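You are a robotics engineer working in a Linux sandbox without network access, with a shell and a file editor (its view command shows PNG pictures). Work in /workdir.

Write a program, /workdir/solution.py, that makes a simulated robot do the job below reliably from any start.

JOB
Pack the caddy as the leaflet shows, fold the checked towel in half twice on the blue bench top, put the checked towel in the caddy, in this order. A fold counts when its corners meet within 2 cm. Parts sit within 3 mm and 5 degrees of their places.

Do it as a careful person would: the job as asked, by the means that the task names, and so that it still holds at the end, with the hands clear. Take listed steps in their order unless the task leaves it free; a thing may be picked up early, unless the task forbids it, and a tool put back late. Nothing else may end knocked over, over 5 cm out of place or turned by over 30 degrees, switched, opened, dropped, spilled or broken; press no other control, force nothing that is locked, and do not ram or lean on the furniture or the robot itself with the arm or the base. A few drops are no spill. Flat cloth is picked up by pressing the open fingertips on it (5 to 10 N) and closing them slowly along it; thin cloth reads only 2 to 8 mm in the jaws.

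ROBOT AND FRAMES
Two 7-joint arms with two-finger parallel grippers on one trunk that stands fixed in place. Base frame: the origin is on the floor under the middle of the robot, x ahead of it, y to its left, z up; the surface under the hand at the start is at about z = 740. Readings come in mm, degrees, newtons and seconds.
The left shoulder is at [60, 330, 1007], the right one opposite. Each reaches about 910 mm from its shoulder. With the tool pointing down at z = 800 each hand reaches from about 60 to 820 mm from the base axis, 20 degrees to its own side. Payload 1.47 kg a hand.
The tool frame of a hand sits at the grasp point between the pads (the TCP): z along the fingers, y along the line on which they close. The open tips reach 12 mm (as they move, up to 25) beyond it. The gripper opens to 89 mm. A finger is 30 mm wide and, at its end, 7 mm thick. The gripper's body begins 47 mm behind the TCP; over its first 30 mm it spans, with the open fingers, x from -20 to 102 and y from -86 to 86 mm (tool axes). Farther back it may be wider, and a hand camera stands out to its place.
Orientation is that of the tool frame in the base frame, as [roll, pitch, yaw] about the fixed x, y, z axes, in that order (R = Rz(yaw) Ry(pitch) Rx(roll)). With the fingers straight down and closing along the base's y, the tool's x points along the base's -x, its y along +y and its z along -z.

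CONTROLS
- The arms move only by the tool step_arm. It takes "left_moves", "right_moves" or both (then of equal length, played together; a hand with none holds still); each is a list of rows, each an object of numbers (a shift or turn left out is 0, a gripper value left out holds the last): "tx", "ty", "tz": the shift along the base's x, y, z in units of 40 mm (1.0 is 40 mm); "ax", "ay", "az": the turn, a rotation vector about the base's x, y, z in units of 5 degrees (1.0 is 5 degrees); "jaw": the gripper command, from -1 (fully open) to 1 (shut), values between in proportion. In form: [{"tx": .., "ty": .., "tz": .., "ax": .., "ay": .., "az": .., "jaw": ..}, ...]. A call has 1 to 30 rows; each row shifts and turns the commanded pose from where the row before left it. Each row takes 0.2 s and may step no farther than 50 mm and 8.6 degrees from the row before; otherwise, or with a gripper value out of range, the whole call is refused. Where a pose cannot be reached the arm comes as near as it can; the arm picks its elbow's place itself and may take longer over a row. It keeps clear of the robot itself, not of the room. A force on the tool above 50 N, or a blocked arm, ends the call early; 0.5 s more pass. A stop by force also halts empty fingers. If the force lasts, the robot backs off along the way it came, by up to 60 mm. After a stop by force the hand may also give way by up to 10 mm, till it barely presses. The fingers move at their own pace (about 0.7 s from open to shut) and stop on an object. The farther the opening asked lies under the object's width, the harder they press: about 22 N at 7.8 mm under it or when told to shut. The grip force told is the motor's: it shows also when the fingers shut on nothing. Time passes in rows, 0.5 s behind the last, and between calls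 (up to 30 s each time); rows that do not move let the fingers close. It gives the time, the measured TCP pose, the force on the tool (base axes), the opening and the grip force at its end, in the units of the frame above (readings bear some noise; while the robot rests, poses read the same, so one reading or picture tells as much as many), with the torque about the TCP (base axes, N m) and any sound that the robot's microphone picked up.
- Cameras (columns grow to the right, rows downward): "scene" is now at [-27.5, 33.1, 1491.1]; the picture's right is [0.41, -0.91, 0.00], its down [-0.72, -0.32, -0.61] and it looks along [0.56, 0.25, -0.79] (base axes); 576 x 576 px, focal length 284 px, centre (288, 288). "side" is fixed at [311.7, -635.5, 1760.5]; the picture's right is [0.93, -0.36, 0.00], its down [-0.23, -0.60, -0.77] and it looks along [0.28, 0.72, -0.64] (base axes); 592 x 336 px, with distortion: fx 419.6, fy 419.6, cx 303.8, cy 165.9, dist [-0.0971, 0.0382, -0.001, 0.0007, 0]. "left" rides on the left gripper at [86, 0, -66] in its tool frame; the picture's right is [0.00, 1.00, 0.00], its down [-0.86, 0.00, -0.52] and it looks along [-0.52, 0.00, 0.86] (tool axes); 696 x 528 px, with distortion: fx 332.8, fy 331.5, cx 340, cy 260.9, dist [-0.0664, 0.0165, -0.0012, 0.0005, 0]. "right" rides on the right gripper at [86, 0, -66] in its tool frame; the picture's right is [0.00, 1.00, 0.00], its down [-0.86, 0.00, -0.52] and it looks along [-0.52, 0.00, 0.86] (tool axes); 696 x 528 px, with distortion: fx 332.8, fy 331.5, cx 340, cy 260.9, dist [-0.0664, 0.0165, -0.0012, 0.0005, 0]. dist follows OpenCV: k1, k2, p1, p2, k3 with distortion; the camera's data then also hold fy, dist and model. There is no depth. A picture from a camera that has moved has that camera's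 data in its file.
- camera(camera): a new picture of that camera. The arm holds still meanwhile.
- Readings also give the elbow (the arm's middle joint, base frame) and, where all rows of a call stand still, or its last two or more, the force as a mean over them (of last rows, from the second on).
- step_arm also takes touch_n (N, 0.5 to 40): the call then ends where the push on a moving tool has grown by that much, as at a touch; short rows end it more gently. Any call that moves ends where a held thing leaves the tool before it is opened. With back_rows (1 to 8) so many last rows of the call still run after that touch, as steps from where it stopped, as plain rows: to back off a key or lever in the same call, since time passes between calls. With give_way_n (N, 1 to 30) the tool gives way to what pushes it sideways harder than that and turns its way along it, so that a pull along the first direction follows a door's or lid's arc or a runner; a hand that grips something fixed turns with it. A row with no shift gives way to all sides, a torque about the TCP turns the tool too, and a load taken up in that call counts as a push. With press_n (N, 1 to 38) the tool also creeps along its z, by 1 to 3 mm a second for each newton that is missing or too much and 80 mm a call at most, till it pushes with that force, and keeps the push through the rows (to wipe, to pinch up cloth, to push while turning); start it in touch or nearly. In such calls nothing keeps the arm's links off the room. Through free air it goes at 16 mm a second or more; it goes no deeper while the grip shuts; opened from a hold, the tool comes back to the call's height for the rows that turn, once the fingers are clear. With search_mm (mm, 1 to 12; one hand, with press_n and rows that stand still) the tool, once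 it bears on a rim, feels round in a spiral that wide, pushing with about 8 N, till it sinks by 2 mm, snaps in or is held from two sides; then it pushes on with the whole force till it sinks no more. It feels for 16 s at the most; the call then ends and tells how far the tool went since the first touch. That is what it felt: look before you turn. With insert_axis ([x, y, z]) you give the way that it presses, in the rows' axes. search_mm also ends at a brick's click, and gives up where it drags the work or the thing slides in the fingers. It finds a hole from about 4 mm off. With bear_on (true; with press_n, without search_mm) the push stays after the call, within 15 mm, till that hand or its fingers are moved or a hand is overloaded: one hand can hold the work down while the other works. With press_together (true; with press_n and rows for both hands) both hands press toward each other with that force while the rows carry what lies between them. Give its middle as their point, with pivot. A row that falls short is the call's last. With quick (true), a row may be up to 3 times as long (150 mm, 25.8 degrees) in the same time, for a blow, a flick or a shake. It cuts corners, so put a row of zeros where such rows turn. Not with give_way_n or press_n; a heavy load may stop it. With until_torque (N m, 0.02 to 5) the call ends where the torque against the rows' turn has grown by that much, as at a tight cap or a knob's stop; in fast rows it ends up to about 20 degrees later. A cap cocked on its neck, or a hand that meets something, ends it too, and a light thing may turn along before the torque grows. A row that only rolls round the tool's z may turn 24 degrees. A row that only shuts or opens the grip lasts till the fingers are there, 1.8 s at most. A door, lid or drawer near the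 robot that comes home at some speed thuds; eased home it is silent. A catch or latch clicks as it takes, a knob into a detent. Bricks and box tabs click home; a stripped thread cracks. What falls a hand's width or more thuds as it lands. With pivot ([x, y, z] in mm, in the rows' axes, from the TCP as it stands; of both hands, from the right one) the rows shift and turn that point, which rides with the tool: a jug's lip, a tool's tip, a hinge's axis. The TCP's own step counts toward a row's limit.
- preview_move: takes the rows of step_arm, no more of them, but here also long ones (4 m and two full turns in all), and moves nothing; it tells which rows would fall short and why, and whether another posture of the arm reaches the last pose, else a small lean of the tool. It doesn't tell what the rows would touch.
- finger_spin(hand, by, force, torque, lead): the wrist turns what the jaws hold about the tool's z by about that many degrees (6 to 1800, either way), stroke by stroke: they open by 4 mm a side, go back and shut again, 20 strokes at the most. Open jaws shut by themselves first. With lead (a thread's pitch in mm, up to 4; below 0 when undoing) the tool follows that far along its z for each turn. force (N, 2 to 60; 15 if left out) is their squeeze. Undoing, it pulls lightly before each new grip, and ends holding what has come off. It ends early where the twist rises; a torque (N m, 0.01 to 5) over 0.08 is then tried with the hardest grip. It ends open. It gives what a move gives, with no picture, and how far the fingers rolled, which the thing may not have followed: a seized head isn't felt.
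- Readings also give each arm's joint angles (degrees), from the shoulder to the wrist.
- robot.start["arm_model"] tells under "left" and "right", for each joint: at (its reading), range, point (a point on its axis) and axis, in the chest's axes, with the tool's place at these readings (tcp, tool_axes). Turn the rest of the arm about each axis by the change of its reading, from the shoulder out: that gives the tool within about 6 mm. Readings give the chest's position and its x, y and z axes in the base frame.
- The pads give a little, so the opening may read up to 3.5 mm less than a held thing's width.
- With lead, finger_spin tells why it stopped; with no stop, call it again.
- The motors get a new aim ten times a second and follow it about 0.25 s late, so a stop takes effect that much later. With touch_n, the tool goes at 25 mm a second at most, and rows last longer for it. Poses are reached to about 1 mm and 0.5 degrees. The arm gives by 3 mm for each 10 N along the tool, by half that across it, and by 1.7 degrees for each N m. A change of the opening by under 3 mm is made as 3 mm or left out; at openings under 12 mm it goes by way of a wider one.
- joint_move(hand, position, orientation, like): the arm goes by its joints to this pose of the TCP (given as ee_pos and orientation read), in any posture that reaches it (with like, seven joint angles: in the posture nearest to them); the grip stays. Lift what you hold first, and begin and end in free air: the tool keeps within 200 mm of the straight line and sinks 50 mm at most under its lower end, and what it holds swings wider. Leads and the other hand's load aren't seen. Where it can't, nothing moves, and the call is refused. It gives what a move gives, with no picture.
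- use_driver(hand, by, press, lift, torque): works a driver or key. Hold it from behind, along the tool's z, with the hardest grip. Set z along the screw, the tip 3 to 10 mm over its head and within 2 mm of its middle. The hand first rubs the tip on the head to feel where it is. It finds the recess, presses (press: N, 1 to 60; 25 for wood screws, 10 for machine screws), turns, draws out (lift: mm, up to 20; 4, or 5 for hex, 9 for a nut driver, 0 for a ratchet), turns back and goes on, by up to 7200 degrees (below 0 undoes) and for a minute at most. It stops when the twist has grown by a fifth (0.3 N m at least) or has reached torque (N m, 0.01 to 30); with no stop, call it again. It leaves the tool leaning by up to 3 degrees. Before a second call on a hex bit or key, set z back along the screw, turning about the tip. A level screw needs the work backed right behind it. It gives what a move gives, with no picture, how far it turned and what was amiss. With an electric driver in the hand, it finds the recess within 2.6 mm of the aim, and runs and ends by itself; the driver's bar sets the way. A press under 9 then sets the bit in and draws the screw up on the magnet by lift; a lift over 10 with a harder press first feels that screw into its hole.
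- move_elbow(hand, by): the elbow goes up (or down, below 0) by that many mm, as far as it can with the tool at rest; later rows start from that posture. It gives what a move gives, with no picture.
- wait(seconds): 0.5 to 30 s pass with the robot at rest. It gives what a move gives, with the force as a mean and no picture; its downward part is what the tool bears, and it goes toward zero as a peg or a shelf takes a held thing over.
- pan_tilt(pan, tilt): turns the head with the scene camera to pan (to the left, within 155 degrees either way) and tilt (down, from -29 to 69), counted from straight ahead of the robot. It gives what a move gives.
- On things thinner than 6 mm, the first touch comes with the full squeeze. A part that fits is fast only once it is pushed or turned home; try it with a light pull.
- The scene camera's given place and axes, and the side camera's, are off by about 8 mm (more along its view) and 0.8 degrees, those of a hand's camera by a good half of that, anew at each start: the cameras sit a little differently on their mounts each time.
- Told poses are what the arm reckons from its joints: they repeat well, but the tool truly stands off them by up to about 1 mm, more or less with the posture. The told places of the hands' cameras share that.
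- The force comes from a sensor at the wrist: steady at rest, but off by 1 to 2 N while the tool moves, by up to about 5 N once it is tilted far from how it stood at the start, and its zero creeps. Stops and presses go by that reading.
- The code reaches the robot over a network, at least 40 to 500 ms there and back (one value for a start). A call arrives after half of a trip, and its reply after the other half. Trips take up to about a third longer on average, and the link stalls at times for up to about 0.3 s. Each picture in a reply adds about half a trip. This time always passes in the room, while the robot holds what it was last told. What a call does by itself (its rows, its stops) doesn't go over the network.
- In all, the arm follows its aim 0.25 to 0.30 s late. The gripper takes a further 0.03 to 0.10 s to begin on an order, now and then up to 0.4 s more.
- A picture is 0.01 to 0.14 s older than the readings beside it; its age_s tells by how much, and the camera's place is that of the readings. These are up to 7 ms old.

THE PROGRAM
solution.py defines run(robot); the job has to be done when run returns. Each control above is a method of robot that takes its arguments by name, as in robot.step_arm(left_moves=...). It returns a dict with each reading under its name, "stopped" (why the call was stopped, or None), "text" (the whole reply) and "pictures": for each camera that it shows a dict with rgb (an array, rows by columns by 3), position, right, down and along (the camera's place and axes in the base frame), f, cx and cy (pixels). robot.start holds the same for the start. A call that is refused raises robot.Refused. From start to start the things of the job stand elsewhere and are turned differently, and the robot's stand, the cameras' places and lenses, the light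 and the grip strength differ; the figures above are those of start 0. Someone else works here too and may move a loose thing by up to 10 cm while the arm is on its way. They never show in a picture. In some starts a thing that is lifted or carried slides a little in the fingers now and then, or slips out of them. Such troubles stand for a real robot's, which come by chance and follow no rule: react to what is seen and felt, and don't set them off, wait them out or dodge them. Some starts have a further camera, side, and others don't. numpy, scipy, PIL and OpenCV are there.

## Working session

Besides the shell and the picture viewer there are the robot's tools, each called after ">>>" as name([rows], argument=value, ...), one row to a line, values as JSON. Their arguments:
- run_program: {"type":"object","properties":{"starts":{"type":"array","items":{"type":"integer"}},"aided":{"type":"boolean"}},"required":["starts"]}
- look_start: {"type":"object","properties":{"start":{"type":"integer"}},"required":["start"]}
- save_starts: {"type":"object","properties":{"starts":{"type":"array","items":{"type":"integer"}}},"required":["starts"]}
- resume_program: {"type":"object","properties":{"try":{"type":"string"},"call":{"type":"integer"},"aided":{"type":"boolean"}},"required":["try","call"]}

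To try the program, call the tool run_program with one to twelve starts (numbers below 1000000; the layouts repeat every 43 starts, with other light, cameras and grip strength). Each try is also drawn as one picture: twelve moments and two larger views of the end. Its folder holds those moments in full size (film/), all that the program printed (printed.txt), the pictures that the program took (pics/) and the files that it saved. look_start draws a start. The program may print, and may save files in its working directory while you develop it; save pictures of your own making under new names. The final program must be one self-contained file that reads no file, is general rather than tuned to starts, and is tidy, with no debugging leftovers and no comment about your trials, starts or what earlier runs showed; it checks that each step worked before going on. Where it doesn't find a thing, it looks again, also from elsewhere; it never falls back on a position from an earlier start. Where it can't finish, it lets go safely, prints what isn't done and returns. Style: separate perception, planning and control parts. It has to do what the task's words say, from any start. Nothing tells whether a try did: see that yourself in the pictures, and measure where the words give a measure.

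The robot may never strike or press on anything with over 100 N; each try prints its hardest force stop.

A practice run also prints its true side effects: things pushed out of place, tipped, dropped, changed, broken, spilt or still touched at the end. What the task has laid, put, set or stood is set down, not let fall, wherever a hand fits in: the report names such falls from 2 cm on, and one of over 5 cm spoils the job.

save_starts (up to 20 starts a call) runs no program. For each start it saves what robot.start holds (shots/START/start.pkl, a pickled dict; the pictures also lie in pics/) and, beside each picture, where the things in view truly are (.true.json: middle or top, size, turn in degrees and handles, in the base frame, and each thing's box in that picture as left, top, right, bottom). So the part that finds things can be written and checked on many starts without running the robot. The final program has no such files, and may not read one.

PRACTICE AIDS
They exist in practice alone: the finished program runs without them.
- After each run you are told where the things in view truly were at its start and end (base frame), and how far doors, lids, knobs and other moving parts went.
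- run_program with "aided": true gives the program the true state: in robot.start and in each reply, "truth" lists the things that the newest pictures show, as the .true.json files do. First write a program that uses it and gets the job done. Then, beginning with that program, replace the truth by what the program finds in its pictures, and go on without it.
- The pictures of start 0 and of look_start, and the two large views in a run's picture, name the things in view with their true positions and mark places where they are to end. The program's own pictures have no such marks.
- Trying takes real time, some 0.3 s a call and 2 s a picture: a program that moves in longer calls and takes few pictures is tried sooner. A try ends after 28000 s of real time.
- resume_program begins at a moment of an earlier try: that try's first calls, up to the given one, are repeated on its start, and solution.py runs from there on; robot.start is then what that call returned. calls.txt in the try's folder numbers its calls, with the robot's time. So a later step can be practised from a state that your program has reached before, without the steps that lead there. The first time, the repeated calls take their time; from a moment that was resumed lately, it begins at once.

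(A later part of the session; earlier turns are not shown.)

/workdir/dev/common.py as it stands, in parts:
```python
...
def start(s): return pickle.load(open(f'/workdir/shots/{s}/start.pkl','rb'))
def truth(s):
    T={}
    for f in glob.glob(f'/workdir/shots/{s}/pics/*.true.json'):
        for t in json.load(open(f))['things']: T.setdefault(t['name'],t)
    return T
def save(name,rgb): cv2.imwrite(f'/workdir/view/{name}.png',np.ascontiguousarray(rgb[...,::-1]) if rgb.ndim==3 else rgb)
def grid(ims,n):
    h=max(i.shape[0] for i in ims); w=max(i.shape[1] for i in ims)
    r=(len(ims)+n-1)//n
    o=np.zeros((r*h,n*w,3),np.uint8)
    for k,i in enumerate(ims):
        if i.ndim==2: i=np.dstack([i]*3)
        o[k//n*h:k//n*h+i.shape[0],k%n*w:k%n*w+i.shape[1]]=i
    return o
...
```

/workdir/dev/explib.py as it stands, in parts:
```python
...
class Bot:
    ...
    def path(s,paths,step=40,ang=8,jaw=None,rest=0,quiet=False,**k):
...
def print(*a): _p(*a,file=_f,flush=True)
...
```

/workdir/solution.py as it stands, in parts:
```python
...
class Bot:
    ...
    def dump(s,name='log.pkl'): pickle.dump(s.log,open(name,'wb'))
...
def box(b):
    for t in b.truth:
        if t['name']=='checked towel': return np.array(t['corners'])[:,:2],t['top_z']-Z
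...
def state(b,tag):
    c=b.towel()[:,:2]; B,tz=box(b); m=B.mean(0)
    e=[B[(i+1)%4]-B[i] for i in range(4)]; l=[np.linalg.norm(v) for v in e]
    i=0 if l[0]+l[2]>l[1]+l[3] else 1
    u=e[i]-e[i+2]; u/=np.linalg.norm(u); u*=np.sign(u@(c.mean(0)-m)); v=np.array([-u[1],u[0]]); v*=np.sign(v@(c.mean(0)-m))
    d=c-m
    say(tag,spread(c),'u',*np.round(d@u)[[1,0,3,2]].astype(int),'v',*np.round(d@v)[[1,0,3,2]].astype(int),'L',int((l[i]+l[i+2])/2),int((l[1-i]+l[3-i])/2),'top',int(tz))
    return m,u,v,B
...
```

>>> run_program(starts=[1,3,30,33,42], aided=true)

```text
start 1: the program ran to its end; ended at 237 s after 85 calls; force stops 0; side effects: none; picture: runs/020_start1/film.png
truly, at the start (base frame, mm): wooden caddy middle [390.0, 712.0, 861.0], turned -152.0 degrees; oil bottle middle [543.0, 118.0, 890.0], turned -77.0 degrees; tape roll middle [537.0, 276.0, 844.0], turned -172.0 degrees; round capacitor middle [585.0, -8.0, 869.0], turned -73.0 degrees; pocket torch middle [593.0, 380.0, 890.0], turned -73.0 degrees; grease tin middle [695.0, 145.0, 858.0], turned 106.0 degrees; solder tube middle [679.0, 36.0, 872.0], turned -18.0 degrees; copper wire reel middle [729.0, 476.0, 860.0], turned 170.0 degrees; fuse tube middle [601.0, 140.0, 862.0], turned 6.0 degrees; checked towel middle [349.0, 271.0, 836.0], its own corners [[222.0, 83.0, 836.0], [500.0, 105.0, 836.0], [468.0, 458.0, 836.0], [199.0, 439.0, 836.0]], 99% lying open; blue bench top top [585.0, 445.0, 835.0], turned -90.0 degrees; caddy top [363.0, 763.0, 843.0], turned -152.0 degrees; open fan base middle [540.0, -440.0, 775.0], turned -90.0 degrees
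truly, at the end (base frame, mm): wooden caddy middle [390.0, 712.0, 861.0], turned -152.0 degrees; oil bottle middle [543.0, 118.0, 890.0], turned -77.0 degrees; tape roll middle [537.0, 276.0, 844.0], turned -172.0 degrees; round capacitor middle [585.0, -8.0, 869.0], turned -73.0 degrees; pocket torch middle [593.0, 380.0, 890.0], turned -73.0 degrees; grease tin middle [695.0, 145.0, 858.0], turned 106.0 degrees; solder tube middle [679.0, 36.0, 872.0], turned -18.0 degrees; copper wire reel middle [729.0, 476.0, 860.0], turned 170.0 degrees; fuse tube middle [601.0, 140.0, 862.0], turned 6.0 degrees; checked towel middle [365.0, 763.0, 846.0], its own corners [[324.0, 662.0, 844.0], [318.0, 664.0, 845.0], [316.0, 668.0, 847.0], [315.0, 672.0, 851.0]], 27% lying open; blue bench top top [585.0, 445.0, 835.0], turned -90.0 degrees; caddy top [363.0, 763.0, 843.0], turned -152.0 degrees; caddy leaflet middle [716.0, 755.0, 968.0], turned -86.0 degrees; open fan base middle [540.0, -440.0, 775.0], turned -90.0 degrees
w [2.7, 2.7] gaps [-2. -1. -7.] [-1.  0. -2.] c0 [ 397. -118.  830.]
fold2 3 u 88 88 86 85 v 69 68 67 68 L 176 138 top 15
Ls slid 90 4 u 87 87 85 84 v 69 67 67 67 L 175 139 top 14
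52Ls over 25 w 4.4 roll 20,0 10 u 86 85 90 89 v 70 70 60 64 L 172 139 top 15
52Ls over 16 w 5.2 roll 30,10 11 u 86 84 91 91 v 71 71 62 66 L 173 141 top 15
52Ls over 16 w 4.4 roll 0,0 13 u 92 88 91 92 v 69 73 60 64 L 173 140 top 23

start 3: the program ran to its end; ended at 211 s after 85 calls; force stops 0; side effects: none; picture: runs/020_start3/film.png
truly, at the start (base frame, mm): wooden caddy middle [382.0, 620.0, 861.0], turned 80.0 degrees; oil bottle middle [760.0, 83.0, 890.0], turned 40.0 degrees; tape roll middle [583.0, 393.0, 844.0], turned -35.0 degrees; round capacitor middle [520.0, -59.0, 869.0], turned -16.0 degrees; pocket torch middle [646.0, 174.0, 890.0], turned 136.0 degrees; grease tin middle [528.0, 116.0, 858.0], turned 0.0 degrees; solder tube middle [628.0, -67.0, 872.0], turned 79.0 degrees; copper wire reel middle [594.0, 291.0, 860.0], turned -46.0 degrees; fuse tube middle [592.0, 35.0, 862.0], turned 56.0 degrees; checked towel middle [361.0, 145.0, 836.0], its own corners [[221.0, -33.0, 836.0], [500.0, -32.0, 836.0], [494.0, 322.0, 836.0], [224.0, 324.0, 836.0]], 99% lying open; blue bench top top [585.0, 345.0, 835.0], turned -90.0 degrees; caddy top [439.0, 610.0, 843.0], turned 80.0 degrees; open fan base middle [540.0, -540.0, 775.0], turned -90.0 degrees; speed switch middle [560.0, -333.0, 750.0], turned -96.0 degrees; terminal block middle [640.0, -325.0, 749.0], turned -78.0 degrees; run capacitor middle [481.0, -328.0, 749.0], turned -82.0 degrees
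truly, at the end (base frame, mm): wooden caddy middle [382.0, 620.0, 861.0], turned 80.0 degrees; oil bottle middle [760.0, 83.0, 890.0], turned 40.0 degrees; tape roll middle [583.0, 393.0, 844.0], turned -35.0 degrees; round capacitor middle [520.0, -59.0, 869.0], turned -16.0 degrees; pocket torch middle [646.0, 174.0, 890.0], turned 136.0 degrees; grease tin middle [528.0, 116.0, 858.0], turned 0.0 degrees; solder tube middle [628.0, -67.0, 872.0], turned 79.0 degrees; copper wire reel middle [594.0, 291.0, 860.0], turned -46.0 degrees; fuse tube middle [592.0, 35.0, 862.0], turned 56.0 degrees; checked towel middle [438.0, 615.0, 846.0], its own corners [[355.0, 551.0, 849.0], [354.0, 549.0, 847.0], [359.0, 539.0, 846.0], [360.0, 539.0, 844.0]], 27% lying open; blue bench top top [585.0, 345.0, 835.0], turned -90.0 degrees; caddy top [439.0, 610.0, 843.0], turned 80.0 degrees; caddy leaflet middle [757.0, 562.0, 968.0], turned -86.0 degrees; run capacitor middle [481.0, -328.0, 749.0], turned -82.0 degrees; open fan base middle [540.0, -540.0, 775.0], turned -90.0 degrees
w [7.6, 2.7] gaps [-3. -2. -7.] [-1. -1. -2.] c0 [ 399. -219.  830.]
fold2 4 u 88 88 85 86 v 71 68 67 68 L 174 140 top 15
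Ls slid 89 4 u 87 87 84 85 v 71 68 68 68 L 174 140 top 15
60Ls over 15 w 4.4 roll 0,0 5 u 84 82 87 87 v 72 70 68 69 L 175 138 top 14
60Ls over 20 w 4.0 roll 0,0 10 u 82 79 88 88 v 72 71 67 68 L 176 138 top 15
60Ls over 20 w 5.2 roll 30,10 13 u 79 77 88 88 v 75 74 67 68 L 177 137 top 23

start 30: the program ran to its end; ended at 222 s after 85 calls; force stops 0; side effects: none; picture: runs/020_start30/film.png
truly, at the start (base frame, mm): wooden caddy middle [424.0, 663.0, 861.0], turned 2.0 degrees; oil bottle middle [707.0, 111.0, 890.0], turned -11.0 degrees; tape roll middle [685.0, 471.0, 844.0], turned 127.0 degrees; round capacitor middle [624.0, 96.0, 869.0], turned 35.0 degrees; pocket torch middle [544.0, 237.0, 890.0], turned -89.0 degrees; grease tin middle [547.0, 428.0, 858.0], turned -175.0 degrees; solder tube middle [634.0, 273.0, 872.0], turned -32.0 degrees; copper wire reel middle [786.0, 274.0, 860.0], turned -16.0 degrees; fuse tube middle [529.0, 17.0, 862.0], turned 143.0 degrees; checked towel middle [338.0, 266.0, 836.0], its own corners [[190.0, 94.0, 836.0], [469.0, 83.0, 836.0], [478.0, 437.0, 836.0], [209.0, 450.0, 836.0]], 100% lying open; blue bench top top [585.0, 495.0, 835.0], turned -90.0 degrees; caddy top [426.0, 605.0, 843.0], turned 2.0 degrees; run capacitor middle [480.0, -178.0, 749.0], turned -82.0 degrees; speed switch middle [560.0, -183.0, 750.0], turned -96.0 degrees
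truly, at the end (base frame, mm): wooden caddy middle [424.0, 663.0, 861.0], turned 2.0 degrees; oil bottle middle [707.0, 111.0, 890.0], turned -11.0 degrees; tape roll middle [685.0, 471.0, 844.0], turned 127.0 degrees; round capacitor middle [624.0, 96.0, 869.0], turned 35.0 degrees; pocket torch middle [544.0, 237.0, 890.0], turned -89.0 degrees; grease tin middle [547.0, 428.0, 858.0], turned -175.0 degrees; solder tube middle [634.0, 273.0, 872.0], turned -32.0 degrees; copper wire reel middle [786.0, 274.0, 860.0], turned -16.0 degrees; fuse tube middle [529.0, 17.0, 862.0], turned 143.0 degrees; checked towel middle [426.0, 602.0, 846.0], its own corners [[346.0, 530.0, 844.0], [343.0, 531.0, 846.0], [342.0, 535.0, 848.0], [344.0, 539.0, 850.0]], 27% lying open; blue bench top top [585.0, 495.0, 835.0], turned -90.0 degrees; caddy top [426.0, 605.0, 843.0], turned 2.0 degrees; caddy leaflet middle [713.0, 762.0, 968.0], turned -94.0 degrees; open fan base middle [540.0, -390.0, 775.0], turned -90.0 degrees
w [2.8, 2.4] gaps [-3. -1. -7.] [ 0.  0. -2.] c0 [398. -70. 829.]
fold2 5 u 87 87 87 87 v 71 68 66 67 L 174 140 top 14
Ls slid 90 5 u 87 86 87 87 v 71 68 66 67 L 174 141 top 14
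60Ls over 15 w 4.3 roll 30,10 7 u 85 84 89 89 v 71 69 65 66 L 174 140 top 15
60Ls over 16 w 0.0 roll 30,10 6 u 85 84 88 88 v 71 70 66 67 L 174 141 top 15
60Ls over 20 w 4.3 roll 0,0 9 u 88 85 87 89 v 71 72 63 66 L 174 140 top 21

start 33: the program ran to its end; ended at 211 s after 85 calls; force stops 0; side effects: none; picture: runs/020_start33/film.png
truly, at the start (base frame, mm): wooden caddy middle [496.0, 670.0, 861.0], turned 76.0 degrees; oil bottle middle [435.0, 460.0, 890.0], turned -73.0 degrees; tape roll middle [653.0, 224.0, 844.0], turned -108.0 degrees; round capacitor middle [722.0, 49.0, 869.0], turned 127.0 degrees; pocket torch middle [586.0, 457.0, 890.0], turned -32.0 degrees; grease tin middle [653.0, 336.0, 858.0], turned 79.0 degrees; solder tube middle [657.0, 73.0, 872.0], turned -40.0 degrees; copper wire reel middle [806.0, 133.0, 860.0], turned -126.0 degrees; fuse tube middle [680.0, -75.0, 862.0], turned 43.0 degrees; checked towel middle [454.0, 149.0, 836.0], its own corners [[334.0, -44.0, 836.0], [611.0, -12.0, 836.0], [566.0, 340.0, 836.0], [298.0, 312.0, 836.0]], 100% lying open; blue bench top top [685.0, 395.0, 835.0], turned -90.0 degrees; caddy top [552.0, 656.0, 843.0], turned 76.0 degrees; run capacitor middle [581.0, -278.0, 749.0], turned -82.0 degrees
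truly, at the end (base frame, mm): wooden caddy middle [496.0, 670.0, 861.0], turned 76.0 degrees; oil bottle middle [435.0, 460.0, 890.0], turned -73.0 degrees; tape roll middle [653.0, 224.0, 844.0], turned -108.0 degrees; round capacitor middle [722.0, 49.0, 869.0], turned 127.0 degrees; pocket torch middle [586.0, 457.0, 890.0], turned -32.0 degrees; grease tin middle [653.0, 336.0, 858.0], turned 79.0 degrees; solder tube middle [657.0, 73.0, 872.0], turned -40.0 degrees; copper wire reel middle [806.0, 133.0, 860.0], turned -126.0 degrees; fuse tube middle [680.0, -75.0, 862.0], turned 43.0 degrees; checked towel middle [555.0, 659.0, 846.0], its own corners [[465.0, 601.0, 848.0], [466.0, 598.0, 847.0], [467.0, 593.0, 846.0], [471.0, 593.0, 844.0]], 27% lying open; blue bench top top [685.0, 395.0, 835.0], turned -90.0 degrees; caddy top [552.0, 656.0, 843.0], turned 76.0 degrees; caddy leaflet middle [897.0, 592.0, 968.0], turned -104.0 degrees
w [2.7, 2.7] gaps [-2. -1. -7.] [ 0.  0. -2.] c0 [ 497. -169.  830.]
fold2 1 u 86 86 86 86 v 70 68 68 70 L 175 139 top 14
Ls slid 90 2 u 86 86 87 87 v 70 68 68 69 L 174 139 top 14
60Ls over 23 w 4.3 roll 20,0 2 u 85 85 86 87 v 70 69 68 69 L 175 138 top 14
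60Ls over 20 w 4.3 roll 0,0 7 u 84 82 88 88 v 71 71 68 69 L 176 138 top 14
60Ls over 20 w 4.3 roll 30,10 10 u 84 82 88 89 v 71 73 65 69 L 175 138 top 23

start 42: the program ran to its end; ended at 243 s after 85 calls; force stops 0; side effects: none; picture: runs/020_start42/film.png
truly, at the start (base frame, mm): wooden caddy middle [391.0, 688.0, 861.0], turned -82.0 degrees; oil bottle middle [661.0, 236.0, 890.0], turned -2.0 degrees; tape roll middle [581.0, 274.0, 844.0], turned -102.0 degrees; round capacitor middle [625.0, 163.0, 869.0], turned -83.0 degrees; pocket torch middle [501.0, 481.0, 890.0], turned -29.0 degrees; grease tin middle [547.0, 377.0, 858.0], turned -89.0 degrees; solder tube middle [734.0, 41.0, 872.0], turned 166.0 degrees; copper wire reel middle [559.0, -3.0, 860.0], turned -112.0 degrees; fuse tube middle [700.0, 368.0, 862.0], turned -44.0 degrees; checked towel middle [326.0, 203.0, 836.0], its own corners [[184.0, 25.0, 836.0], [464.0, 25.0, 836.0], [459.0, 379.0, 836.0], [190.0, 382.0, 836.0]], 98% lying open; blue bench top top [585.0, 445.0, 835.0], turned -90.0 degrees; caddy top [333.0, 679.0, 843.0], turned -82.0 degrees; open fan base middle [540.0, -440.0, 775.0], turned -90.0 degrees; caddy leaflet middle [773.0, 634.0, 968.0], turned -74.0 degrees
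truly, at the end (base frame, mm): wooden caddy middle [391.0, 688.0, 861.0], turned -82.0 degrees; oil bottle middle [661.0, 236.0, 890.0], turned -2.0 degrees; tape roll middle [581.0, 274.0, 844.0], turned -102.0 degrees; round capacitor middle [625.0, 163.0, 869.0], turned -83.0 degrees; pocket torch middle [501.0, 481.0, 890.0], turned -29.0 degrees; grease tin middle [547.0, 377.0, 858.0], turned -89.0 degrees; solder tube middle [734.0, 41.0, 872.0], turned 166.0 degrees; copper wire reel middle [559.0, -3.0, 860.0], turned -112.0 degrees; fuse tube middle [700.0, 368.0, 862.0], turned -44.0 degrees; checked towel middle [332.0, 684.0, 846.0], its own corners [[272.0, 599.0, 849.0], [272.0, 598.0, 847.0], [277.0, 589.0, 846.0], [280.0, 590.0, 844.0]], 27% lying open; blue bench top top [585.0, 445.0, 835.0], turned -90.0 degrees; caddy top [333.0, 679.0, 843.0], turned -82.0 degrees; open fan base middle [540.0, -440.0, 775.0], turned -90.0 degrees; dustpan middle [-40.0, 760.0, 832.0], turned 90.0 degrees
w [2.5, 2.5] gaps [-3. -1. -7.] [-1.  0. -2.] c0 [ 397. -119.  830.]
fold2 4 u 87 87 86 86 v 70 67 67 68 L 174 140 top 15
Ls slid 90 4 u 87 87 86 86 v 71 68 67 68 L 174 140 top 15
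60Ls over 16 w 5.3 roll 20,0 6 u 83 82 87 87 v 72 69 67 69 L 176 138 top 15
60Ls over 23 w 4.3 roll 30,10 11 u 79 78 87 88 v 72 69 65 68 L 176 138 top 15
60Ls over 24 w 12.1 roll 20,0 12 u 80 79 89 89 v 72 71 64 67 L 176 136 top 23
```

```bash
cd /workdir/dev; cat > leaf.py <<'E'
from common import *
N=['oil bottle','tape roll','round capacitor','pocket torch','grease tin','solder tube','copper wire reel','fuse tube']
out=[]
for s in range(43):
    L=None
    for k in (s,s+43):
        try: T=truth(k)
        except: continue
        if 'caddy leaflet' in T: L=T['caddy leaflet']
    if not L: continue
    T=truth(s); a=np.radians(L['yaw']); u=np.array([np.cos(a),np.sin(a)]); v=np.array([-u[1],u[0]]); c=np.array(L['centre'][:2])
    def d(p): q=p-c; return np.hypot(max(abs(q@u)-L['size'][0]/2,0),max(abs(q@v)-L['size'][1]/2,0))
    cd=T['wooden caddy']; b=np.radians(cd['yaw']); e=np.array([np.cos(b),np.sin(b)]); f=np.array([-e[1],e[0]])
    seats=[np.array(cd['centre'][:2])+e*x+f*y for x in(-94,94) for y in(65,126)]
    out.append('%d:p%d s%d'%(s,min(d(np.array(T[k]['centre'][:2])) for k in N if k in T),min(map(d,seats))))
print(*out); print(L)
E
python leaf.py; grep -h -A3 preview ../runs/004_start0/printed.txt | head -8 | cut -c1-300; grep -n "right t" ../runs/020_start42/log.txt | cut -c1-170 | head -4
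python - <<'E'
import sys; sys.path.insert(0,'/workdir/dev')
from common import *
ims=[]
for s in range(60):
    p=start(s)['pictures']
    if 'side' in p and len(ims)<2 and s>3: ims.append(p['side']['rgb'])
save('a',grid(ims,2))
E
```

```text
7:p61 s354 9:p60 s134 11:p61 s77 13:p108 s91 15:p101 s70 17:p66 s154 21:p62 s84 24:p105 s83 25:p55 s173 27:p88 s68 32:p113 s139 35:p60 s304 37:p82 s92 39:p82 s105 42:p53 s120
{'name': 'caddy leaflet', 'centre': [773.0, 634.0, 968.0], 'size': [420.0, 193.0, 265.0], 'yaw': -74.0, 'tilt': 0, 'foot_top_z': [835.0, 1100.0], 'box': [271, 37, 372, 164]}
3:right t 9.1 [349.9, -30.0, 1100.0, 0.0, 0.1, -0.1] err [-0.1, 0.0, 0.0, 0.0, 0.1, -0.1] q [15, -13, 27, 107, 6, 84, 41] F [-0.1, 0.0, 0.3] M [0.0, -0.02, 0.0] w 88.7 0.
7:right t 23.4 [325.8, 51.0, 861.9, 89.7, 0.1, -0.2]  q [27, 8, 29, 127, -6, 46, -30] F [-0.3, -0.2, 7.0] M [-0.06, 0.05, 0.0] w 2.5 27.9
9:right t 26.1 [323.4, 48.7, 1015.6, 89.7, -0.1, 0.3] err [-0.7, -1.3, -3.9, 0.0, -0.1, 0.3] q [26, -3, 29, 112, 2, 71, -36] F [0.1, 0.1, 0.5] M [-0.01, 0.02, 0.0] w 2.5 
11:right t 29.3 [413.7, -92.0, 1019.0, 89.8, -0.1, -0.3] err [-1.3, 0.0, -0.5, -0.2, -0.1, -0.3] q [17, -10, 16, 119, 3, 71, -58] F [0.0, -0.1, -0.2] M [0.02, 0.02, 0.0] 
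```

View /workdir/view/a.png

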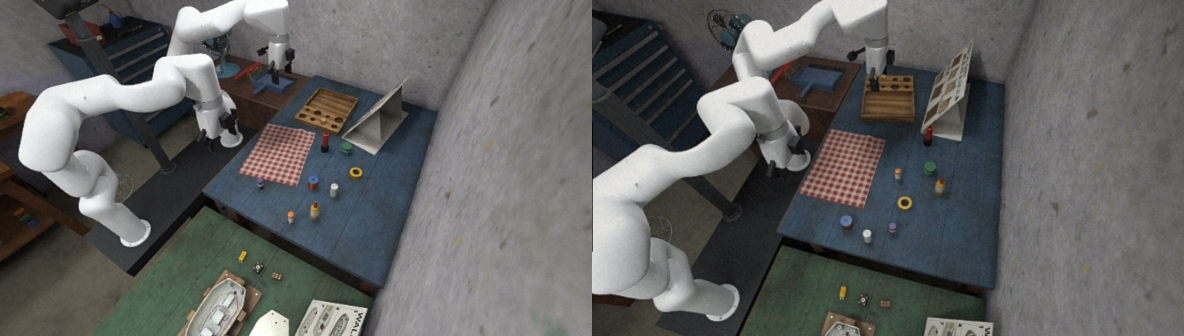

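```bash
mkdir -p /workdir/src; cd /workdir/src; cat > a_base.py <<'E'
"""Pack the caddy as its leaflet shows, fold the checked towel twice and lay it in the caddy's tray.

Lengths are in mm and angles in degrees, in the base frame. A pose is [x, y, z, azimuth, tilt, roll]:
the tool's x (the camera's side) points to the azimuth, a tilt leans the fingers that way, and a roll
leans them 90 degrees to the left of it.
"""
from dataclasses import dataclass, field, replace

import cv2
import numpy as np
from scipy.optimize import least_squares
from scipy.spatial.transform import Rotation


# ======================================================================================
# The things of the job
# ======================================================================================

@dataclass(frozen=True)
class Kind:
    """A part: a solid of revolution, given from the foot up as (top height, lower radius, upper radius, colour)."""
    name: str
    seat: tuple
    profile: tuple
    tip_height: float
    grip_radius: float
    on_peg: bool = False

    @property
    def height(self):
        return self.profile[-1][0]

    @property
    def radius(self):
        return max(section[1] for section in self.profile)

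    @property
    def sections(self):
        bottoms = [0] + [section[0] for section in self.profile]
        return [(bottom, *section) for bottom, section in zip(bottoms, self.profile)]


# In the leaflet's order, with their seats in the caddy's frame.
KINDS = (
    Kind("tape roll", (-30.5, 126.5), ((19, 27, 27, "yellow"),), 2.5, 27, on_peg=True),
    Kind("oil bottle", (-94.5, 126.5), ((21, 17, 17, "amber"), (57, 17, 17, "label"), (66, 17, 17, "amber"),
                                        (77, 17, 8, "amber"), (110, 8, 3, "red")), 44, 17),
    Kind("torch", (93.6, 126.5), ((26, 20, 20, "black"), (36, 20, 14, "black"), (108, 14, 14, "red"),
                                  (110, 7, 7, "black")), 48, 14),
    Kind("capacitor", (31.5, 126.5), ((60, 14, 14, "white"), (69, 8, 8, "any")), 29, 14),
    Kind("solder tube", (-30.5, 65.4), ((63, 11, 11, "label"), (74, 11.5, 11.5, "orange")), 36, 11.5),
    Kind("grease tin", (-94.5, 65.4), ((47, 24, 24, "green"),), 26, 24),
    Kind("fuse tube", (93.6, 65.4), ((20, 13, 13, "purple"), (41, 13, 13, "label"), (54, 13.5, 13.5, "purple")), 26, 13.5),
    Kind("wire reel", (31.5, 65.4), ((4, 22, 22, "blue"), (46, 21, 21, "copper"), (50, 22, 22, "blue")), 26, 22),
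)

BENCH_Z = 835.0
CADDY_HALF = (128.0, 158.0)
BLOCK_FROM_Y = 34.0
BLOCK_Z, WALL_Z, FLOOR_Z, PEG_Z = BENCH_Z + 30, BENCH_Z + 37, BENCH_Z + 8, BENCH_Z + 52
PEG_RADIUS = 15.5
TRAY_MIDDLE, TRAY_HALF = (0.0, -58.0), (119.0, 91.0)
LEAFLET_HALF_WIDTH, LEAFLET_DEPTH, LEAFLET_HEIGHT, LEAFLET_LEAN = 210.0, 193.0, 265.0, 134.0

SIDE = {"left": 1, "right": -1}
SHOULDER = {"left": np.array([60.0, 330.0, 1007.0]), "right": np.array([60.0, -330.0, 1007.0])}
FULL_OPENING = 89.0
UP = np.array([0.0, 0.0, 1.0])


class Trouble(Exception):
    """A step did not work."""


# ======================================================================================
# Geometry
# ======================================================================================

def wrap(angle):
    return (angle + 180) % 360 - 180


def heading(angle):
    return np.array([np.cos(np.radians(angle)), np.sin(np.radians(angle))])


def bearing(vector):
    return float(np.degrees(np.arctan2(vector[1], vector[0])))


def length(vector):
    return float(np.linalg.norm(vector))


def unit(vectors):
    return vectors / np.maximum(np.linalg.norm(vectors, axis=-1, keepdims=True), 1e-9)


def at_height(points, z):
    points = np.asarray(points, float)[..., :2]
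    return np.concatenate([points, np.broadcast_to(z, points.shape[:-1])[..., None]], -1)


def pose_of(x, y, z, azimuth=0.0, tilt=0.0, roll=0.0):
    return np.array([x, y, z, azimuth, tilt, roll], float)


def shifted(pose, x=0.0, y=0.0, z=0.0):
    return pose + pose_of(x, y, z)


def axes_of(pose):
    return Rotation.from_euler("xyz", [180 + pose[5], -pose[4], pose[3]], degrees=True).as_matrix()


def between(start, goal, step, turn):
    """Evenly spaced poses after start, up to goal."""
    change = goal - start
    count = int(max(1, np.ceil(length(change[:3]) / step), np.ceil(length(change[3:]) / turn)))
    return [start + change * k / count for k in range(1, count + 1)]


def tip_reach(opening):
    """How far the fingertips reach beyond the TCP."""
    return np.sqrt(55 ** 2 - (opening / 2 - 9) ** 2) - 30.04


@dataclass(frozen=True)
class Frame:
    """A place and a turn in the plane of the bench."""
    x: float
    y: float
    yaw: float

    @property
    def origin(self):
        return np.array([self.x, self.y])

    @property
    def axes(self):
        return np.array([heading(self.yaw), heading(self.yaw + 90)])

    def to_base(self, points):
        return np.asarray(points, float)[..., :2] @ self.axes + self.origin

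    def to_local(self, points):
        return (np.asarray(points, float)[..., :2] - self.origin) @ self.axes.T


@dataclass(frozen=True)
class Part:
    """Where a part is: the middle of its foot, and its axis from there."""
    kind: Kind
    foot: np.ndarray
    axis: np.ndarray = field(default_factory=UP.copy)

    @property
    def middle(self):
        return self.foot + self.axis * self.kind.height / 2

    @property
    def lean(self):
        return float(np.degrees(np.arccos(np.clip(self.axis[2], -1, 1))))

    def carried(self, start, goal):
        """The part after the hand that holds it has gone from one pose to another."""
        turn = axes_of(goal) @ axes_of(start).T
        return Part(self.kind, goal[:3] + turn @ (self.foot - start[:3]), turn @ self.axis)


def seated(kind, caddy):
    return Part(kind, at_height(caddy.to_base(kind.seat), BLOCK_Z if kind.on_peg else FLOOR_Z))


def finger_outline(opening):
    """A finger's outer side from its tip to the gripper's body, as (half width in x, y, z) in the tool frame."""
    half, tip = opening / 2, tip_reach(opening)
    knuckle = (np.interp(opening, [18, 45, 89], [61, 72, 86]), np.interp(opening, [18, 45, 89], [-38, -46, -65]))
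    return np.array([(15, half + 7.5, tip), (15, half + 10, tip - 20), (16, half + 26, tip - 42),
                     (20, *knuckle), (24, 54, -100)])


def box_points(low, high, spacing):
    """Points on the faces of a box."""
    ticks = [np.linspace(a, b, int(np.ceil((b - a) / spacing)) + 1) for a, b in zip(low, high)]
    points = np.stack(np.meshgrid(*ticks), -1).reshape(-1, 3)
    return points[((points == low) | (points == high)).any(1)]


E
cat > c_plan.py <<'E'
# ======================================================================================
# Planning
# ======================================================================================

def hand_points(opening):
    """Points on the fingers, the gripper, its camera and the wrist, in the tool frame."""
    outline = finger_outline(opening)
    along = np.concatenate([np.linspace(a, b, 5)[:-1] for a, b in zip(outline, outline[1:])])
    pad = [(15, opening / 2, tip_reach(opening) - back) for back in (0, 13, 26, 39)]
    fingers = [(across * x, side * y, z) for x, y, z in [*along, *pad] for across in (-1, -.5, 0, .5, 1) for side in (-1, 1)]
    wrist = [(*(heading(angle) * radius), z) for angle in range(0, 360, 24)
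             for z, radius in ((-125, 42), (-150, 46), (-180, 48), (-210, 55), (-250, 65), (-300, 65))]
    return np.concatenate([fingers, wrist, box_points((-22, -50, -120), (22, 50, -47), 15),
                           box_points((-56, -20, -120), (-30, 20, -77), 14), box_points((20, -24, -112), (76, 24, -84), 19),
                           box_points((74, -46, -98), (112, 46, -57), 14)])


def part_points(part):
    """Points on a part's surface."""
    across = unit(np.cross(part.axis, [0.6, 0.8, 0.01]))
    ring = np.array([heading(angle) for angle in range(0, 360, 30)]) @ [across, np.cross(part.axis, across)]
    return np.concatenate([part.foot + part.axis * height + ring * radius for bottom, top, lower, upper, _ in part.kind.sections
                           for height, radius in ((bottom, lower), (top, upper))])


@dataclass
class Scene:
    """What is known of the bench, and how much room there is over it."""
    caddy: Frame = None
    leaflet: Frame = None
    towel: np.ndarray = None
    parts: dict = field(default_factory=dict)

    def without(self, kind):
        return replace(self, parts={other: part for other, part in self.parts.items() if other != kind})

    def room(self, points):
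        """The distance from each point to the nearest thing that stands on the bench."""
        z = points[..., 2]
        gaps = [np.full(z.shape, 200.0)]

        def prism(outside, top):
            gaps.append(np.hypot(np.maximum(outside, 0), np.maximum(z - top, 0)))

        def beyond(local, middle, half):
            return np.linalg.norm(np.maximum(np.abs(local - middle) - half, 0), axis=-1)

        for part in self.parts.values():
            if part.lean < 10:
                distance = np.linalg.norm(points[..., :2] - part.middle[:2], axis=-1)
                for _, top, lower, upper, _ in part.kind.sections:
                    prism(distance - max(lower, upper), part.foot[2] + top)
            else:
                local = Frame(*part.middle[:2], bearing(part.axis)).to_local(points)
                prism(beyond(local, 0, (part.kind.height / 2, part.kind.radius)), part_points(part)[:, 2].max())
        if self.caddy:
            local = self.caddy.to_local(points)
            inside = np.min(np.array(TRAY_HALF) - np.abs(local - TRAY_MIDDLE), axis=-1)
            prism(np.maximum(beyond(local, 0, CADDY_HALF), inside), np.where(local[..., 1] < BLOCK_FROM_Y + 2, WALL_Z, BLOCK_Z))
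            peg = next(kind.seat for kind in KINDS if kind.on_peg)
            prism(np.linalg.norm(local - peg, axis=-1) - PEG_RADIUS, PEG_Z)
        if self.leaflet:
            local = self.leaflet.to_local(points)
            front = np.clip(z - BENCH_Z, 0, LEAFLET_HEIGHT) * LEAFLET_LEAN / LEAFLET_HEIGHT
            outside = np.hypot(np.maximum(np.maximum(0.89 * (front - local[..., 0]), local[..., 0] - LEAFLET_DEPTH), 0),
                               np.maximum(np.abs(local[..., 1]) - LEAFLET_HALF_WIDTH, 0))
            prism(outside - 10, BENCH_Z + LEAFLET_HEIGHT + 10)
        if self.towel is not None:
            sides = unit(np.roll(self.towel, -1, 0) - self.towel) @ [[0, -1], [1, 0]]
            prism(np.max(np.sum((points[..., None, :2] - self.towel) * sides, -1), -1), BENCH_Z + 3)
        return np.min(gaps, 0)

    def clearance(self, poses, points, spare=0):
        """For each pose, the least room left round points of the tool frame; those within spare of the
        TCP's own plane may come 6 mm nearer."""
        placed = np.array([pose[:3] + points @ axes_of(pose).T for pose in poses])
        near = points[:, 2] > -spare
        room = self.room(placed)
        room = np.minimum(np.where(near & (room > 1.5), room + 6 * (placed[..., 2] > BLOCK_Z), room),
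                          np.where(near, 200, placed[..., 2] - BENCH_Z))
        return room.min(1)


def reach_to_spare(hand, pose):
    """How much longer the arm is than the pose needs; below zero it is out of reach."""
    along = axes_of(pose)[:, 2]
    to_shoulder = SHOULDER[hand] - (pose[:3] - 247 * along)
    axial = to_shoulder @ along
    stretch = np.hypot(axial, length(to_shoulder - axial * along) - 76)
    return min(640 - stretch, stretch - 170)


def outward(hand, point):
    """The azimuth at which the wrist's last joint is in the middle of its range."""
    return bearing(np.asarray(point)[:2] - SHOULDER[hand][:2])


def hold_pose(point, azimuth, tilt, opening):
    """The pose that has the point between the pads, 12 mm from their tips."""
    pose = pose_of(*point, azimuth, tilt)
    pose[:3] -= axes_of(pose)[:, 2] * (tip_reach(opening) - 12)
    return pose


def upright_hold(part, azimuth, tilt):
    """The pose that holds a standing part with the fingers' lowest corner at its kind's tip height."""
    kind, lean = part.kind, np.radians(tilt)
    height = kind.tip_height + 12 * np.cos(lean) + 15 * abs(np.sin(lean))
    return hold_pose(part.foot + part.axis * height, azimuth, tilt, 2 * kind.grip_radius)


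def approach_opening(kind):
    return 2 * kind.grip_radius + 18


def release_opening(kind):
    return 2 * kind.grip_radius + 9


def rank_poses(scene, hand, poses, opening, headroom):
    """Scored poses, best first, that are in reach, also headroom higher, and clear of the scene."""
    poses = [pose for pose in poses if min(reach_to_spare(hand, pose), reach_to_spare(hand, shifted(pose, z=headroom))) > 0]
    if not poses:
        return []
    room = scene.clearance(poses, hand_points(opening), spare=1)
    scored = [(min(gap, 16) - 0.02 * abs(pose[3] - outward(hand, pose)) + 0.05 * min(reach_to_spare(hand, pose), 60), pose)
              for gap, pose in zip(room, poses) if gap > 4]
    return sorted(scored, key=lambda item: -item[0])


def azimuths(hand, point, step=10):
    return outward(hand, point) + np.arange(-140, 141, step)


def plan_transfers(scene, hand, part, goal):
    """Pairs of poses, best first, that take a standing part and set it down as goal."""
    others, plans = scene.without(part.kind), []
    for tilt in (0, 15, 30, 42, 52, 60):
        picks = rank_poses(others, hand, [upright_hold(part, azimuth, tilt) for azimuth in azimuths(hand, part.foot)],
                           approach_opening(part.kind), 90)
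        places = picks and rank_poses(others, hand, [upright_hold(goal, azimuth, tilt) for azimuth in azimuths(hand, goal.foot)],
                                      release_opening(part.kind), 110)
        plans += [(a + b - 0.2 * tilt, pick, place) for a, pick in picks[:2] for b, place in places[:2]]
    return [plan[1:] for plan in sorted(plans, key=lambda plan: -plan[0])]


def plan_route(scene, hand, start, goal, points, lowest, margin=18):
    """Poses that lead up from start, across and down to goal, with the points of the tool frame at
    least at the height lowest and clear of the scene while they cross."""
    def floor(pose):
        return lowest - (points @ axes_of(pose)[2]).min()

    routes = []
    level = max(floor(start + (goal - start) * share) for share in np.linspace(0, 1, 5))
    for extra in (0, 30, 60, 100, 150, 200):
        ends = [pose_of(*pose[:2], max(pose[2], level + extra), *pose[3:]) for pose in (start, goal)]
        for pull in (0, 70, 150, 230):
            inward = [shifted(pose, *(-heading(outward(hand, pose)) * min(pull, max(length(pose[:2] - SHOULDER[hand][:2]) - 340, 0))))
                      for pose in ends]
            crossing = [ends[0], *inward, ends[1]] if pull else ends
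            routes.append((extra + 0.7 * pull, crossing))
    fallback = None
    for _, crossing in sorted(routes, key=lambda route: route[0]):
        poses = crossing[:1] + [pose for a, b in zip(crossing, crossing[1:]) for pose in between(a, b, 25, 12)]
        if min(reach_to_spare(hand, pose) for pose in poses) < -4:
            continue
        room = scene.clearance(poses, points)
        if room.min() >= min(margin, room[0] - 1, room[-1] - 1):
            return crossing + [goal]
        if room.min() > 5 and fallback is None:
            fallback = crossing + [goal]
    if fallback is None:
        raise Trouble("there is no free way for the hand")
    return fallback


E
cat > d_ctrl.py <<'E'
# ======================================================================================
# Control
# ======================================================================================

def jaw_command(opening):
    return float(np.clip(1 - 2 * opening / FULL_OPENING, -1, 1))


def row_from(start, goal):
    turn = Rotation.from_matrix(axes_of(goal) @ axes_of(start).T).as_rotvec(degrees=True)
    return dict(zip(("tx", "ty", "tz", "ax", "ay", "az"), map(float, [*(goal - start)[:3] / 40, *turn / 5])))


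def pause(rows):
    return [{"tx": 0.0}] * rows


class Hands:
    """The two arms, moved by poses."""

    def __init__(self, robot):
        self.robot = robot
        self.state = robot.wait(seconds=0.5)

    def pose(self, hand):
        position = self.state[f"{hand}_ee_pos"]
        roll, pitch, yaw = self.state[f"{hand}_orientation"]
        wound = outward(hand, position) + SIDE[hand] * self.state[f"{hand}_joint angles"][6]
        return pose_of(*position, wound + wrap(yaw - wound), -pitch, wrap(roll - 180))

    def opening(self, hand):
        return self.state[f"{hand}_grip_width"]

    def rows(self, paths, step, turn):
        """Rows that lead each hand through its poses, all hands in time with each other."""
        rows = {hand: [] for hand in paths}
        current = {hand: self.pose(hand) for hand in paths}
        for goals in zip(*paths.values()):
            count = max(len(between(current[hand], goal, step, turn)) for hand, goal in zip(paths, goals))
            for hand, goal in zip(paths, goals):
                poses = np.linspace(current[hand], goal, count + 1)
                if length(goal - current[hand]) > 0.05 or len(paths) > 1:
                    rows[hand] += [row_from(a, b) for a, b in zip(poses, poses[1:])]
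                current[hand] = goal
        return {hand: hand_rows or pause(1) for hand, hand_rows in rows.items()}

    def play(self, rows, **options):
        """Plays rows of any number. Tells why they were stopped, if they were."""
        for first in range(0, len(next(iter(rows.values()))), 30):
            self.state = self.robot.step_arm(**{f"{hand}_moves": rows[hand][first:first + 30] for hand in rows}, **options)
            if self.state["stopped"]:
                break
        return self.state["stopped"]

    def move_both(self, paths, step=40, turn=8, opening=None, settle=0):
        """Moves through free air, and checks the arrival."""
        rows = {hand: hand_rows + pause(settle) for hand, hand_rows in self.rows(paths, step, turn).items()}
        if opening is not None:
            rows = {hand: [dict(row, jaw=jaw_command(opening)) for row in hand_rows] for hand, hand_rows in rows.items()}
        stopped = self.play(rows)
        if stopped:
            raise Trouble(stopped)
        for hand, path in paths.items():
            miss = self.pose(hand) - path[-1]
            if length(miss[:3]) > 9 or length(wrap(miss[3:])) > 5:
                raise Trouble(f"the {hand} hand did not get to its pose")

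    def move(self, hand, *path, **options):
        self.move_both({hand: path}, **options)

    def feel(self, hand, goal, force, step=5):
        """Moves slowly toward goal. Tells whether the hand touched something on the way."""
        return bool(self.play(self.rows({hand: [goal]}, step, 4), touch_n=force))

    def grip(self, hands, openings, **options):
        """Takes the jaws through the openings, one a row."""
        self.play({hand: [{"jaw": jaw_command(opening)} for opening in openings] for hand in hands}, **options)

    def reaches(self, hand, path):
        rows = self.rows({hand: path}, 400, 60)[hand]
        try:
            reply = self.robot.preview_move(**{f"{hand}_moves": rows[:30]})
        except self.robot.Refused:
            return False
        return "fall short" not in reply["text"]

    def unfold(self, hand, pose):
        """Goes to the pose by the joints, into the posture with the elbow up."""
        like = [-SIDE[hand] * outward(hand, pose), -10, 0, 110, 0, 70, SIDE[hand] * (pose[3] - outward(hand, pose))]
        try:
            self.state = self.robot.joint_move(hand=hand, position=pose[:3].tolist(), like=list(map(float, like)),
                                               orientation=[180 + float(pose[5]), -float(pose[4]), float(pose[3])])
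        except self.robot.Refused:
            self.move(hand, pose)


E
cat > ../dev/exp_p1.py <<'E'
import pickle
_f=open('log.txt','w'); say=print
def log(*a): say(*a,file=_f,flush=True)
NAMES={'tape roll':'tape roll','oil bottle':'oil bottle','torch':'pocket torch','capacitor':'round capacitor','solder tube':'solder tube','grease tin':'grease tin','fuse tube':'fuse tube','wire reel':'copper wire reel'}
LOG=[]
def snap(H,tag,cam='left'):
    r=H.robot.camera(camera=cam); p=dict(r['pictures'][cam]); p.pop('rgb')
    LOG.append(dict(tag=tag,pic=p,pose=H.pose('left'),w=H.opening('left'),truth=r.get('truth')))
    pickle.dump(LOG,open('log.pkl','wb'))
    return {t['name']:t for t in r['truth']}
def update(S,T):
    for k in KINDS:
        t=T.get(NAMES[k.name])
        if t and t['tilt']<10: S.parts[k]=Part(k,np.array([*t['centre'][:2],t['foot_top_z'][0]]))
    if 'wooden caddy' in T: t=T['wooden caddy']; S.caddy=Frame(*t['centre'][:2],t['yaw'])
    if 'caddy leaflet' in T: t=T['caddy leaflet']; S.leaflet=Frame(*(np.array(t['centre'][:2])-heading(t['yaw']+90)*96.5),t['yaw']+90)
    if 'checked towel' in T: S.towel=np.array(T['checked towel']['own_corners'])[:,:2]
def show(H,tag,goal=None):
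    s=H.state; log(tag,'t',s['t'],H.pose('left').round(1).tolist(),'' if goal is None else (H.pose('left')-goal).round(1).tolist(),np.round(s['left_joint angles']).astype(int).tolist(),s['left_contact_force'],s['left_wrist_torque'],s['left_grip_width'],s['stopped'])
def pack(H,S,k,rng):
    h='left'
    for tries in range(3):
        part=S.parts[k]; goal=seated(k,S.caddy); plans=plan_transfers(S,h,part,goal)
        if not plans: return 'noplan'
        pick,place=plans[0]; w=approach_opening(k)
        rise=k.height-k.tip_height+22; hover=shifted(pick,z=rise)
        H.move(h,*plan_route(S,h,H.pose(h),hover,hand_points(w),BENCH_Z+125),opening=w); show(H,'hover',hover)
        update(S,snap(H,'hover '+k.name))
        if length(S.parts[k].foot-part.foot)<3: break
        say(k.name,'moved',(S.parts[k].foot-part.foot).round())
    t=H.feel(h,pick,6); show(H,'pick',pick)
    H.grip([h],list(np.arange(w-5,2*k.grip_radius-5,-5))+[0,0,0]); show(H,'grip'); w0=H.opening(h); g=H.pose(h)
    snap(H,'gripped '+k.name)
    pts=np.concatenate([hand_points(w0),(part_points(part)-g[:3])@axes_of(g)])
    top=(PEG_Z if k.on_peg else BLOCK_Z)-goal.foot[2]
    hover=shifted(place,z=top+30)
    route=plan_route(S.without(k),h,g,hover,pts,BENCH_Z+30)
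    try: H.move(h,*route,step=30)
    except Trouble as e:
        show(H,'carry'); T=snap(H,'slip '+k.name); H.robot.wait(seconds=2); T2=snap(H,'slip2 '+k.name,'scene'); say('SLIP',k.name,e,H.pose(h).round(),g.round(),T2.get(NAMES[k.name])); update(S,T2); return 'slip'
    show(H,'above',hover); T=snap(H,'above '+k.name); t=T[NAMES[k.name]]
    d=np.array(t['centre'])-part.carried(g,H.pose(h)).middle; out='tilt %d w %.1f inhand %s %s'%(pick[4],w0,(d@axes_of(pose_of(0,0,0,place[3]))).round().astype(int),t['tilt'])
    c0=S.caddy; update(S,T)
    if length(c0.origin-S.caddy.origin)>5: out+=' CADDY MOVED'; goal=seated(k,S.caddy); place=upright_hold(goal,place[3],place[4]); H.move(h,shifted(place,z=top+30))
    place=shifted(place,*(heading(rng.uniform(0,360))*rng.choice([0,0,1.5,2.5])))
    H.move(h,shifted(place,z=top+6),step=15); show(H,'near',shifted(place,z=top+6))
    t=H.feel(h,shifted(place,z=-5),3,3); show(H,'down',place); dz=H.pose(h)[2]-place[2]; out+=' dz %.1f'%dz
    if dz>3:
        t0=H.state['t']; H.play({h:pause(3)},press_n=10,search_mm=6,insert_axis=[0,0,-1]); show(H,'search',place); log(H.state['text'][:400])
        out+=' search %ds %s'%(H.state['t']-t0,(H.pose(h)-place)[:3].round(1))
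    H.grip([h],[release_opening(k)]*3); snap(H,'released '+k.name)
    H.move(h,shifted(H.pose(h),z=rise+10),step=20); T=snap(H,'after '+k.name); update(S,T); t=T[NAMES[k.name]]
    return out+' end %s %s'%((np.array(t['centre'])-seated(k,S.caddy).middle).round().astype(int),t['tilt'])
def run(robot):
    H=Hands(robot); S=Scene(); rng=np.random.default_rng(1)
    H.unfold('right',pose_of(330,-480,1130,-20)); H.unfold('left',pose_of(430,520,1150,20,30))
    for p in [pose_of(450,560,1170,15,38),pose_of(470,250,1150,0,40),pose_of(470,20,1150,-15,40)]:
        H.move('left',p,opening=89); update(S,snap(H,'survey'))
    c=S.caddy
    for k in KINDS:
        try: say(k.name[:6],pack(H,S,k,rng))
        except Exception as e:
            import traceback; say('EXC',k.name,repr(e)[:200],[f.lineno for f in traceback.extract_tb(e.__traceback__)]); show(H,'exc'); H.grip(['left'],[70]*3); H.move('left',shifted(H.pose('left'),-20,0,60))
    for p in [pose_of(450,560,1170,15,38),pose_of(470,250,1150,0,40),pose_of(470,20,1150,-15,40)]:
        H.move('left',*plan_route(S,'left',H.pose('left'),p,hand_points(89),BENCH_Z+150),opening=89); snap(H,'endsurvey')
E
cat a_base.py c_plan.py d_ctrl.py ../dev/exp_p1.py > ../solution.py
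cd ../dev; cat > t_plan.py <<'E'
import time,os
from common import *
os.chdir('/tmp'); exec(open('/workdir/solution.py').read())
for s in list(range(43)):
    S=Scene(); update(S,truth(s)); out=[]; t0=time.time()
    for k in KINDS:
        if k not in S.parts: out.append('?'); S.parts[k]=seated(k,S.caddy); continue
        g=seated(k,S.caddy); p=plan_transfers(S,'left',S.parts[k],g)
        if p:
            pick,place=p[0]; o=S.without(k)
            out.append('%d/%d/%d'%(pick[4],min(99,o.clearance([pick],hand_points(approach_opening(k)),1)[0]),o.clearance([place],hand_points(release_opening(k)),1)[0]))
        else: out.append('NONE')
        S.parts[k]=g
    if s<8 or 'NONE' in out: print(s,*out,round(time.time()-t0,1))
E
python t_plan.py
```

```text
0 0/21/10 0/41/25 0/75/32 0/56/13 15/61/15 15/45/9 30/49/10 42/32/7 1.3
1 0/23/10 0/23/28 0/75/32 0/36/13 15/46/16 15/53/11 0/52/10 15/53/4 1.5
2 0/26/10 0/50/19 0/33/32 0/26/11 30/58/19 15/18/9 52/42/10 30/44/7 1.3
3 0/15/10 15/57/16 0/72/32 0/37/11 15/57/16 15/26/11 0/52/10 30/50/7 1.5
4 15/25/10 15/28/25 0/69/32 15/52/13 0/62/16 15/53/5 0/28/10 0/46/7 1.4
5 0/26/10 15/42/18 15/74/32 0/35/13 0/62/15 15/53/9 0/52/9 30/50/7 1.4
6 0/18/10 0/18/15 0/64/32 0/40/11 0/62/20 15/53/8 0/51/10 15/53/5 1.5
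7 0/26/10 0/34/27 0/44/32 0/56/12 0/46/16 15/53/9 0/35/10 30/50/8 1.5
11 NONE 0/63/21 0/40/32 0/18/13 0/62/15 15/53/9 0/52/10 15/39/4 1.6
```

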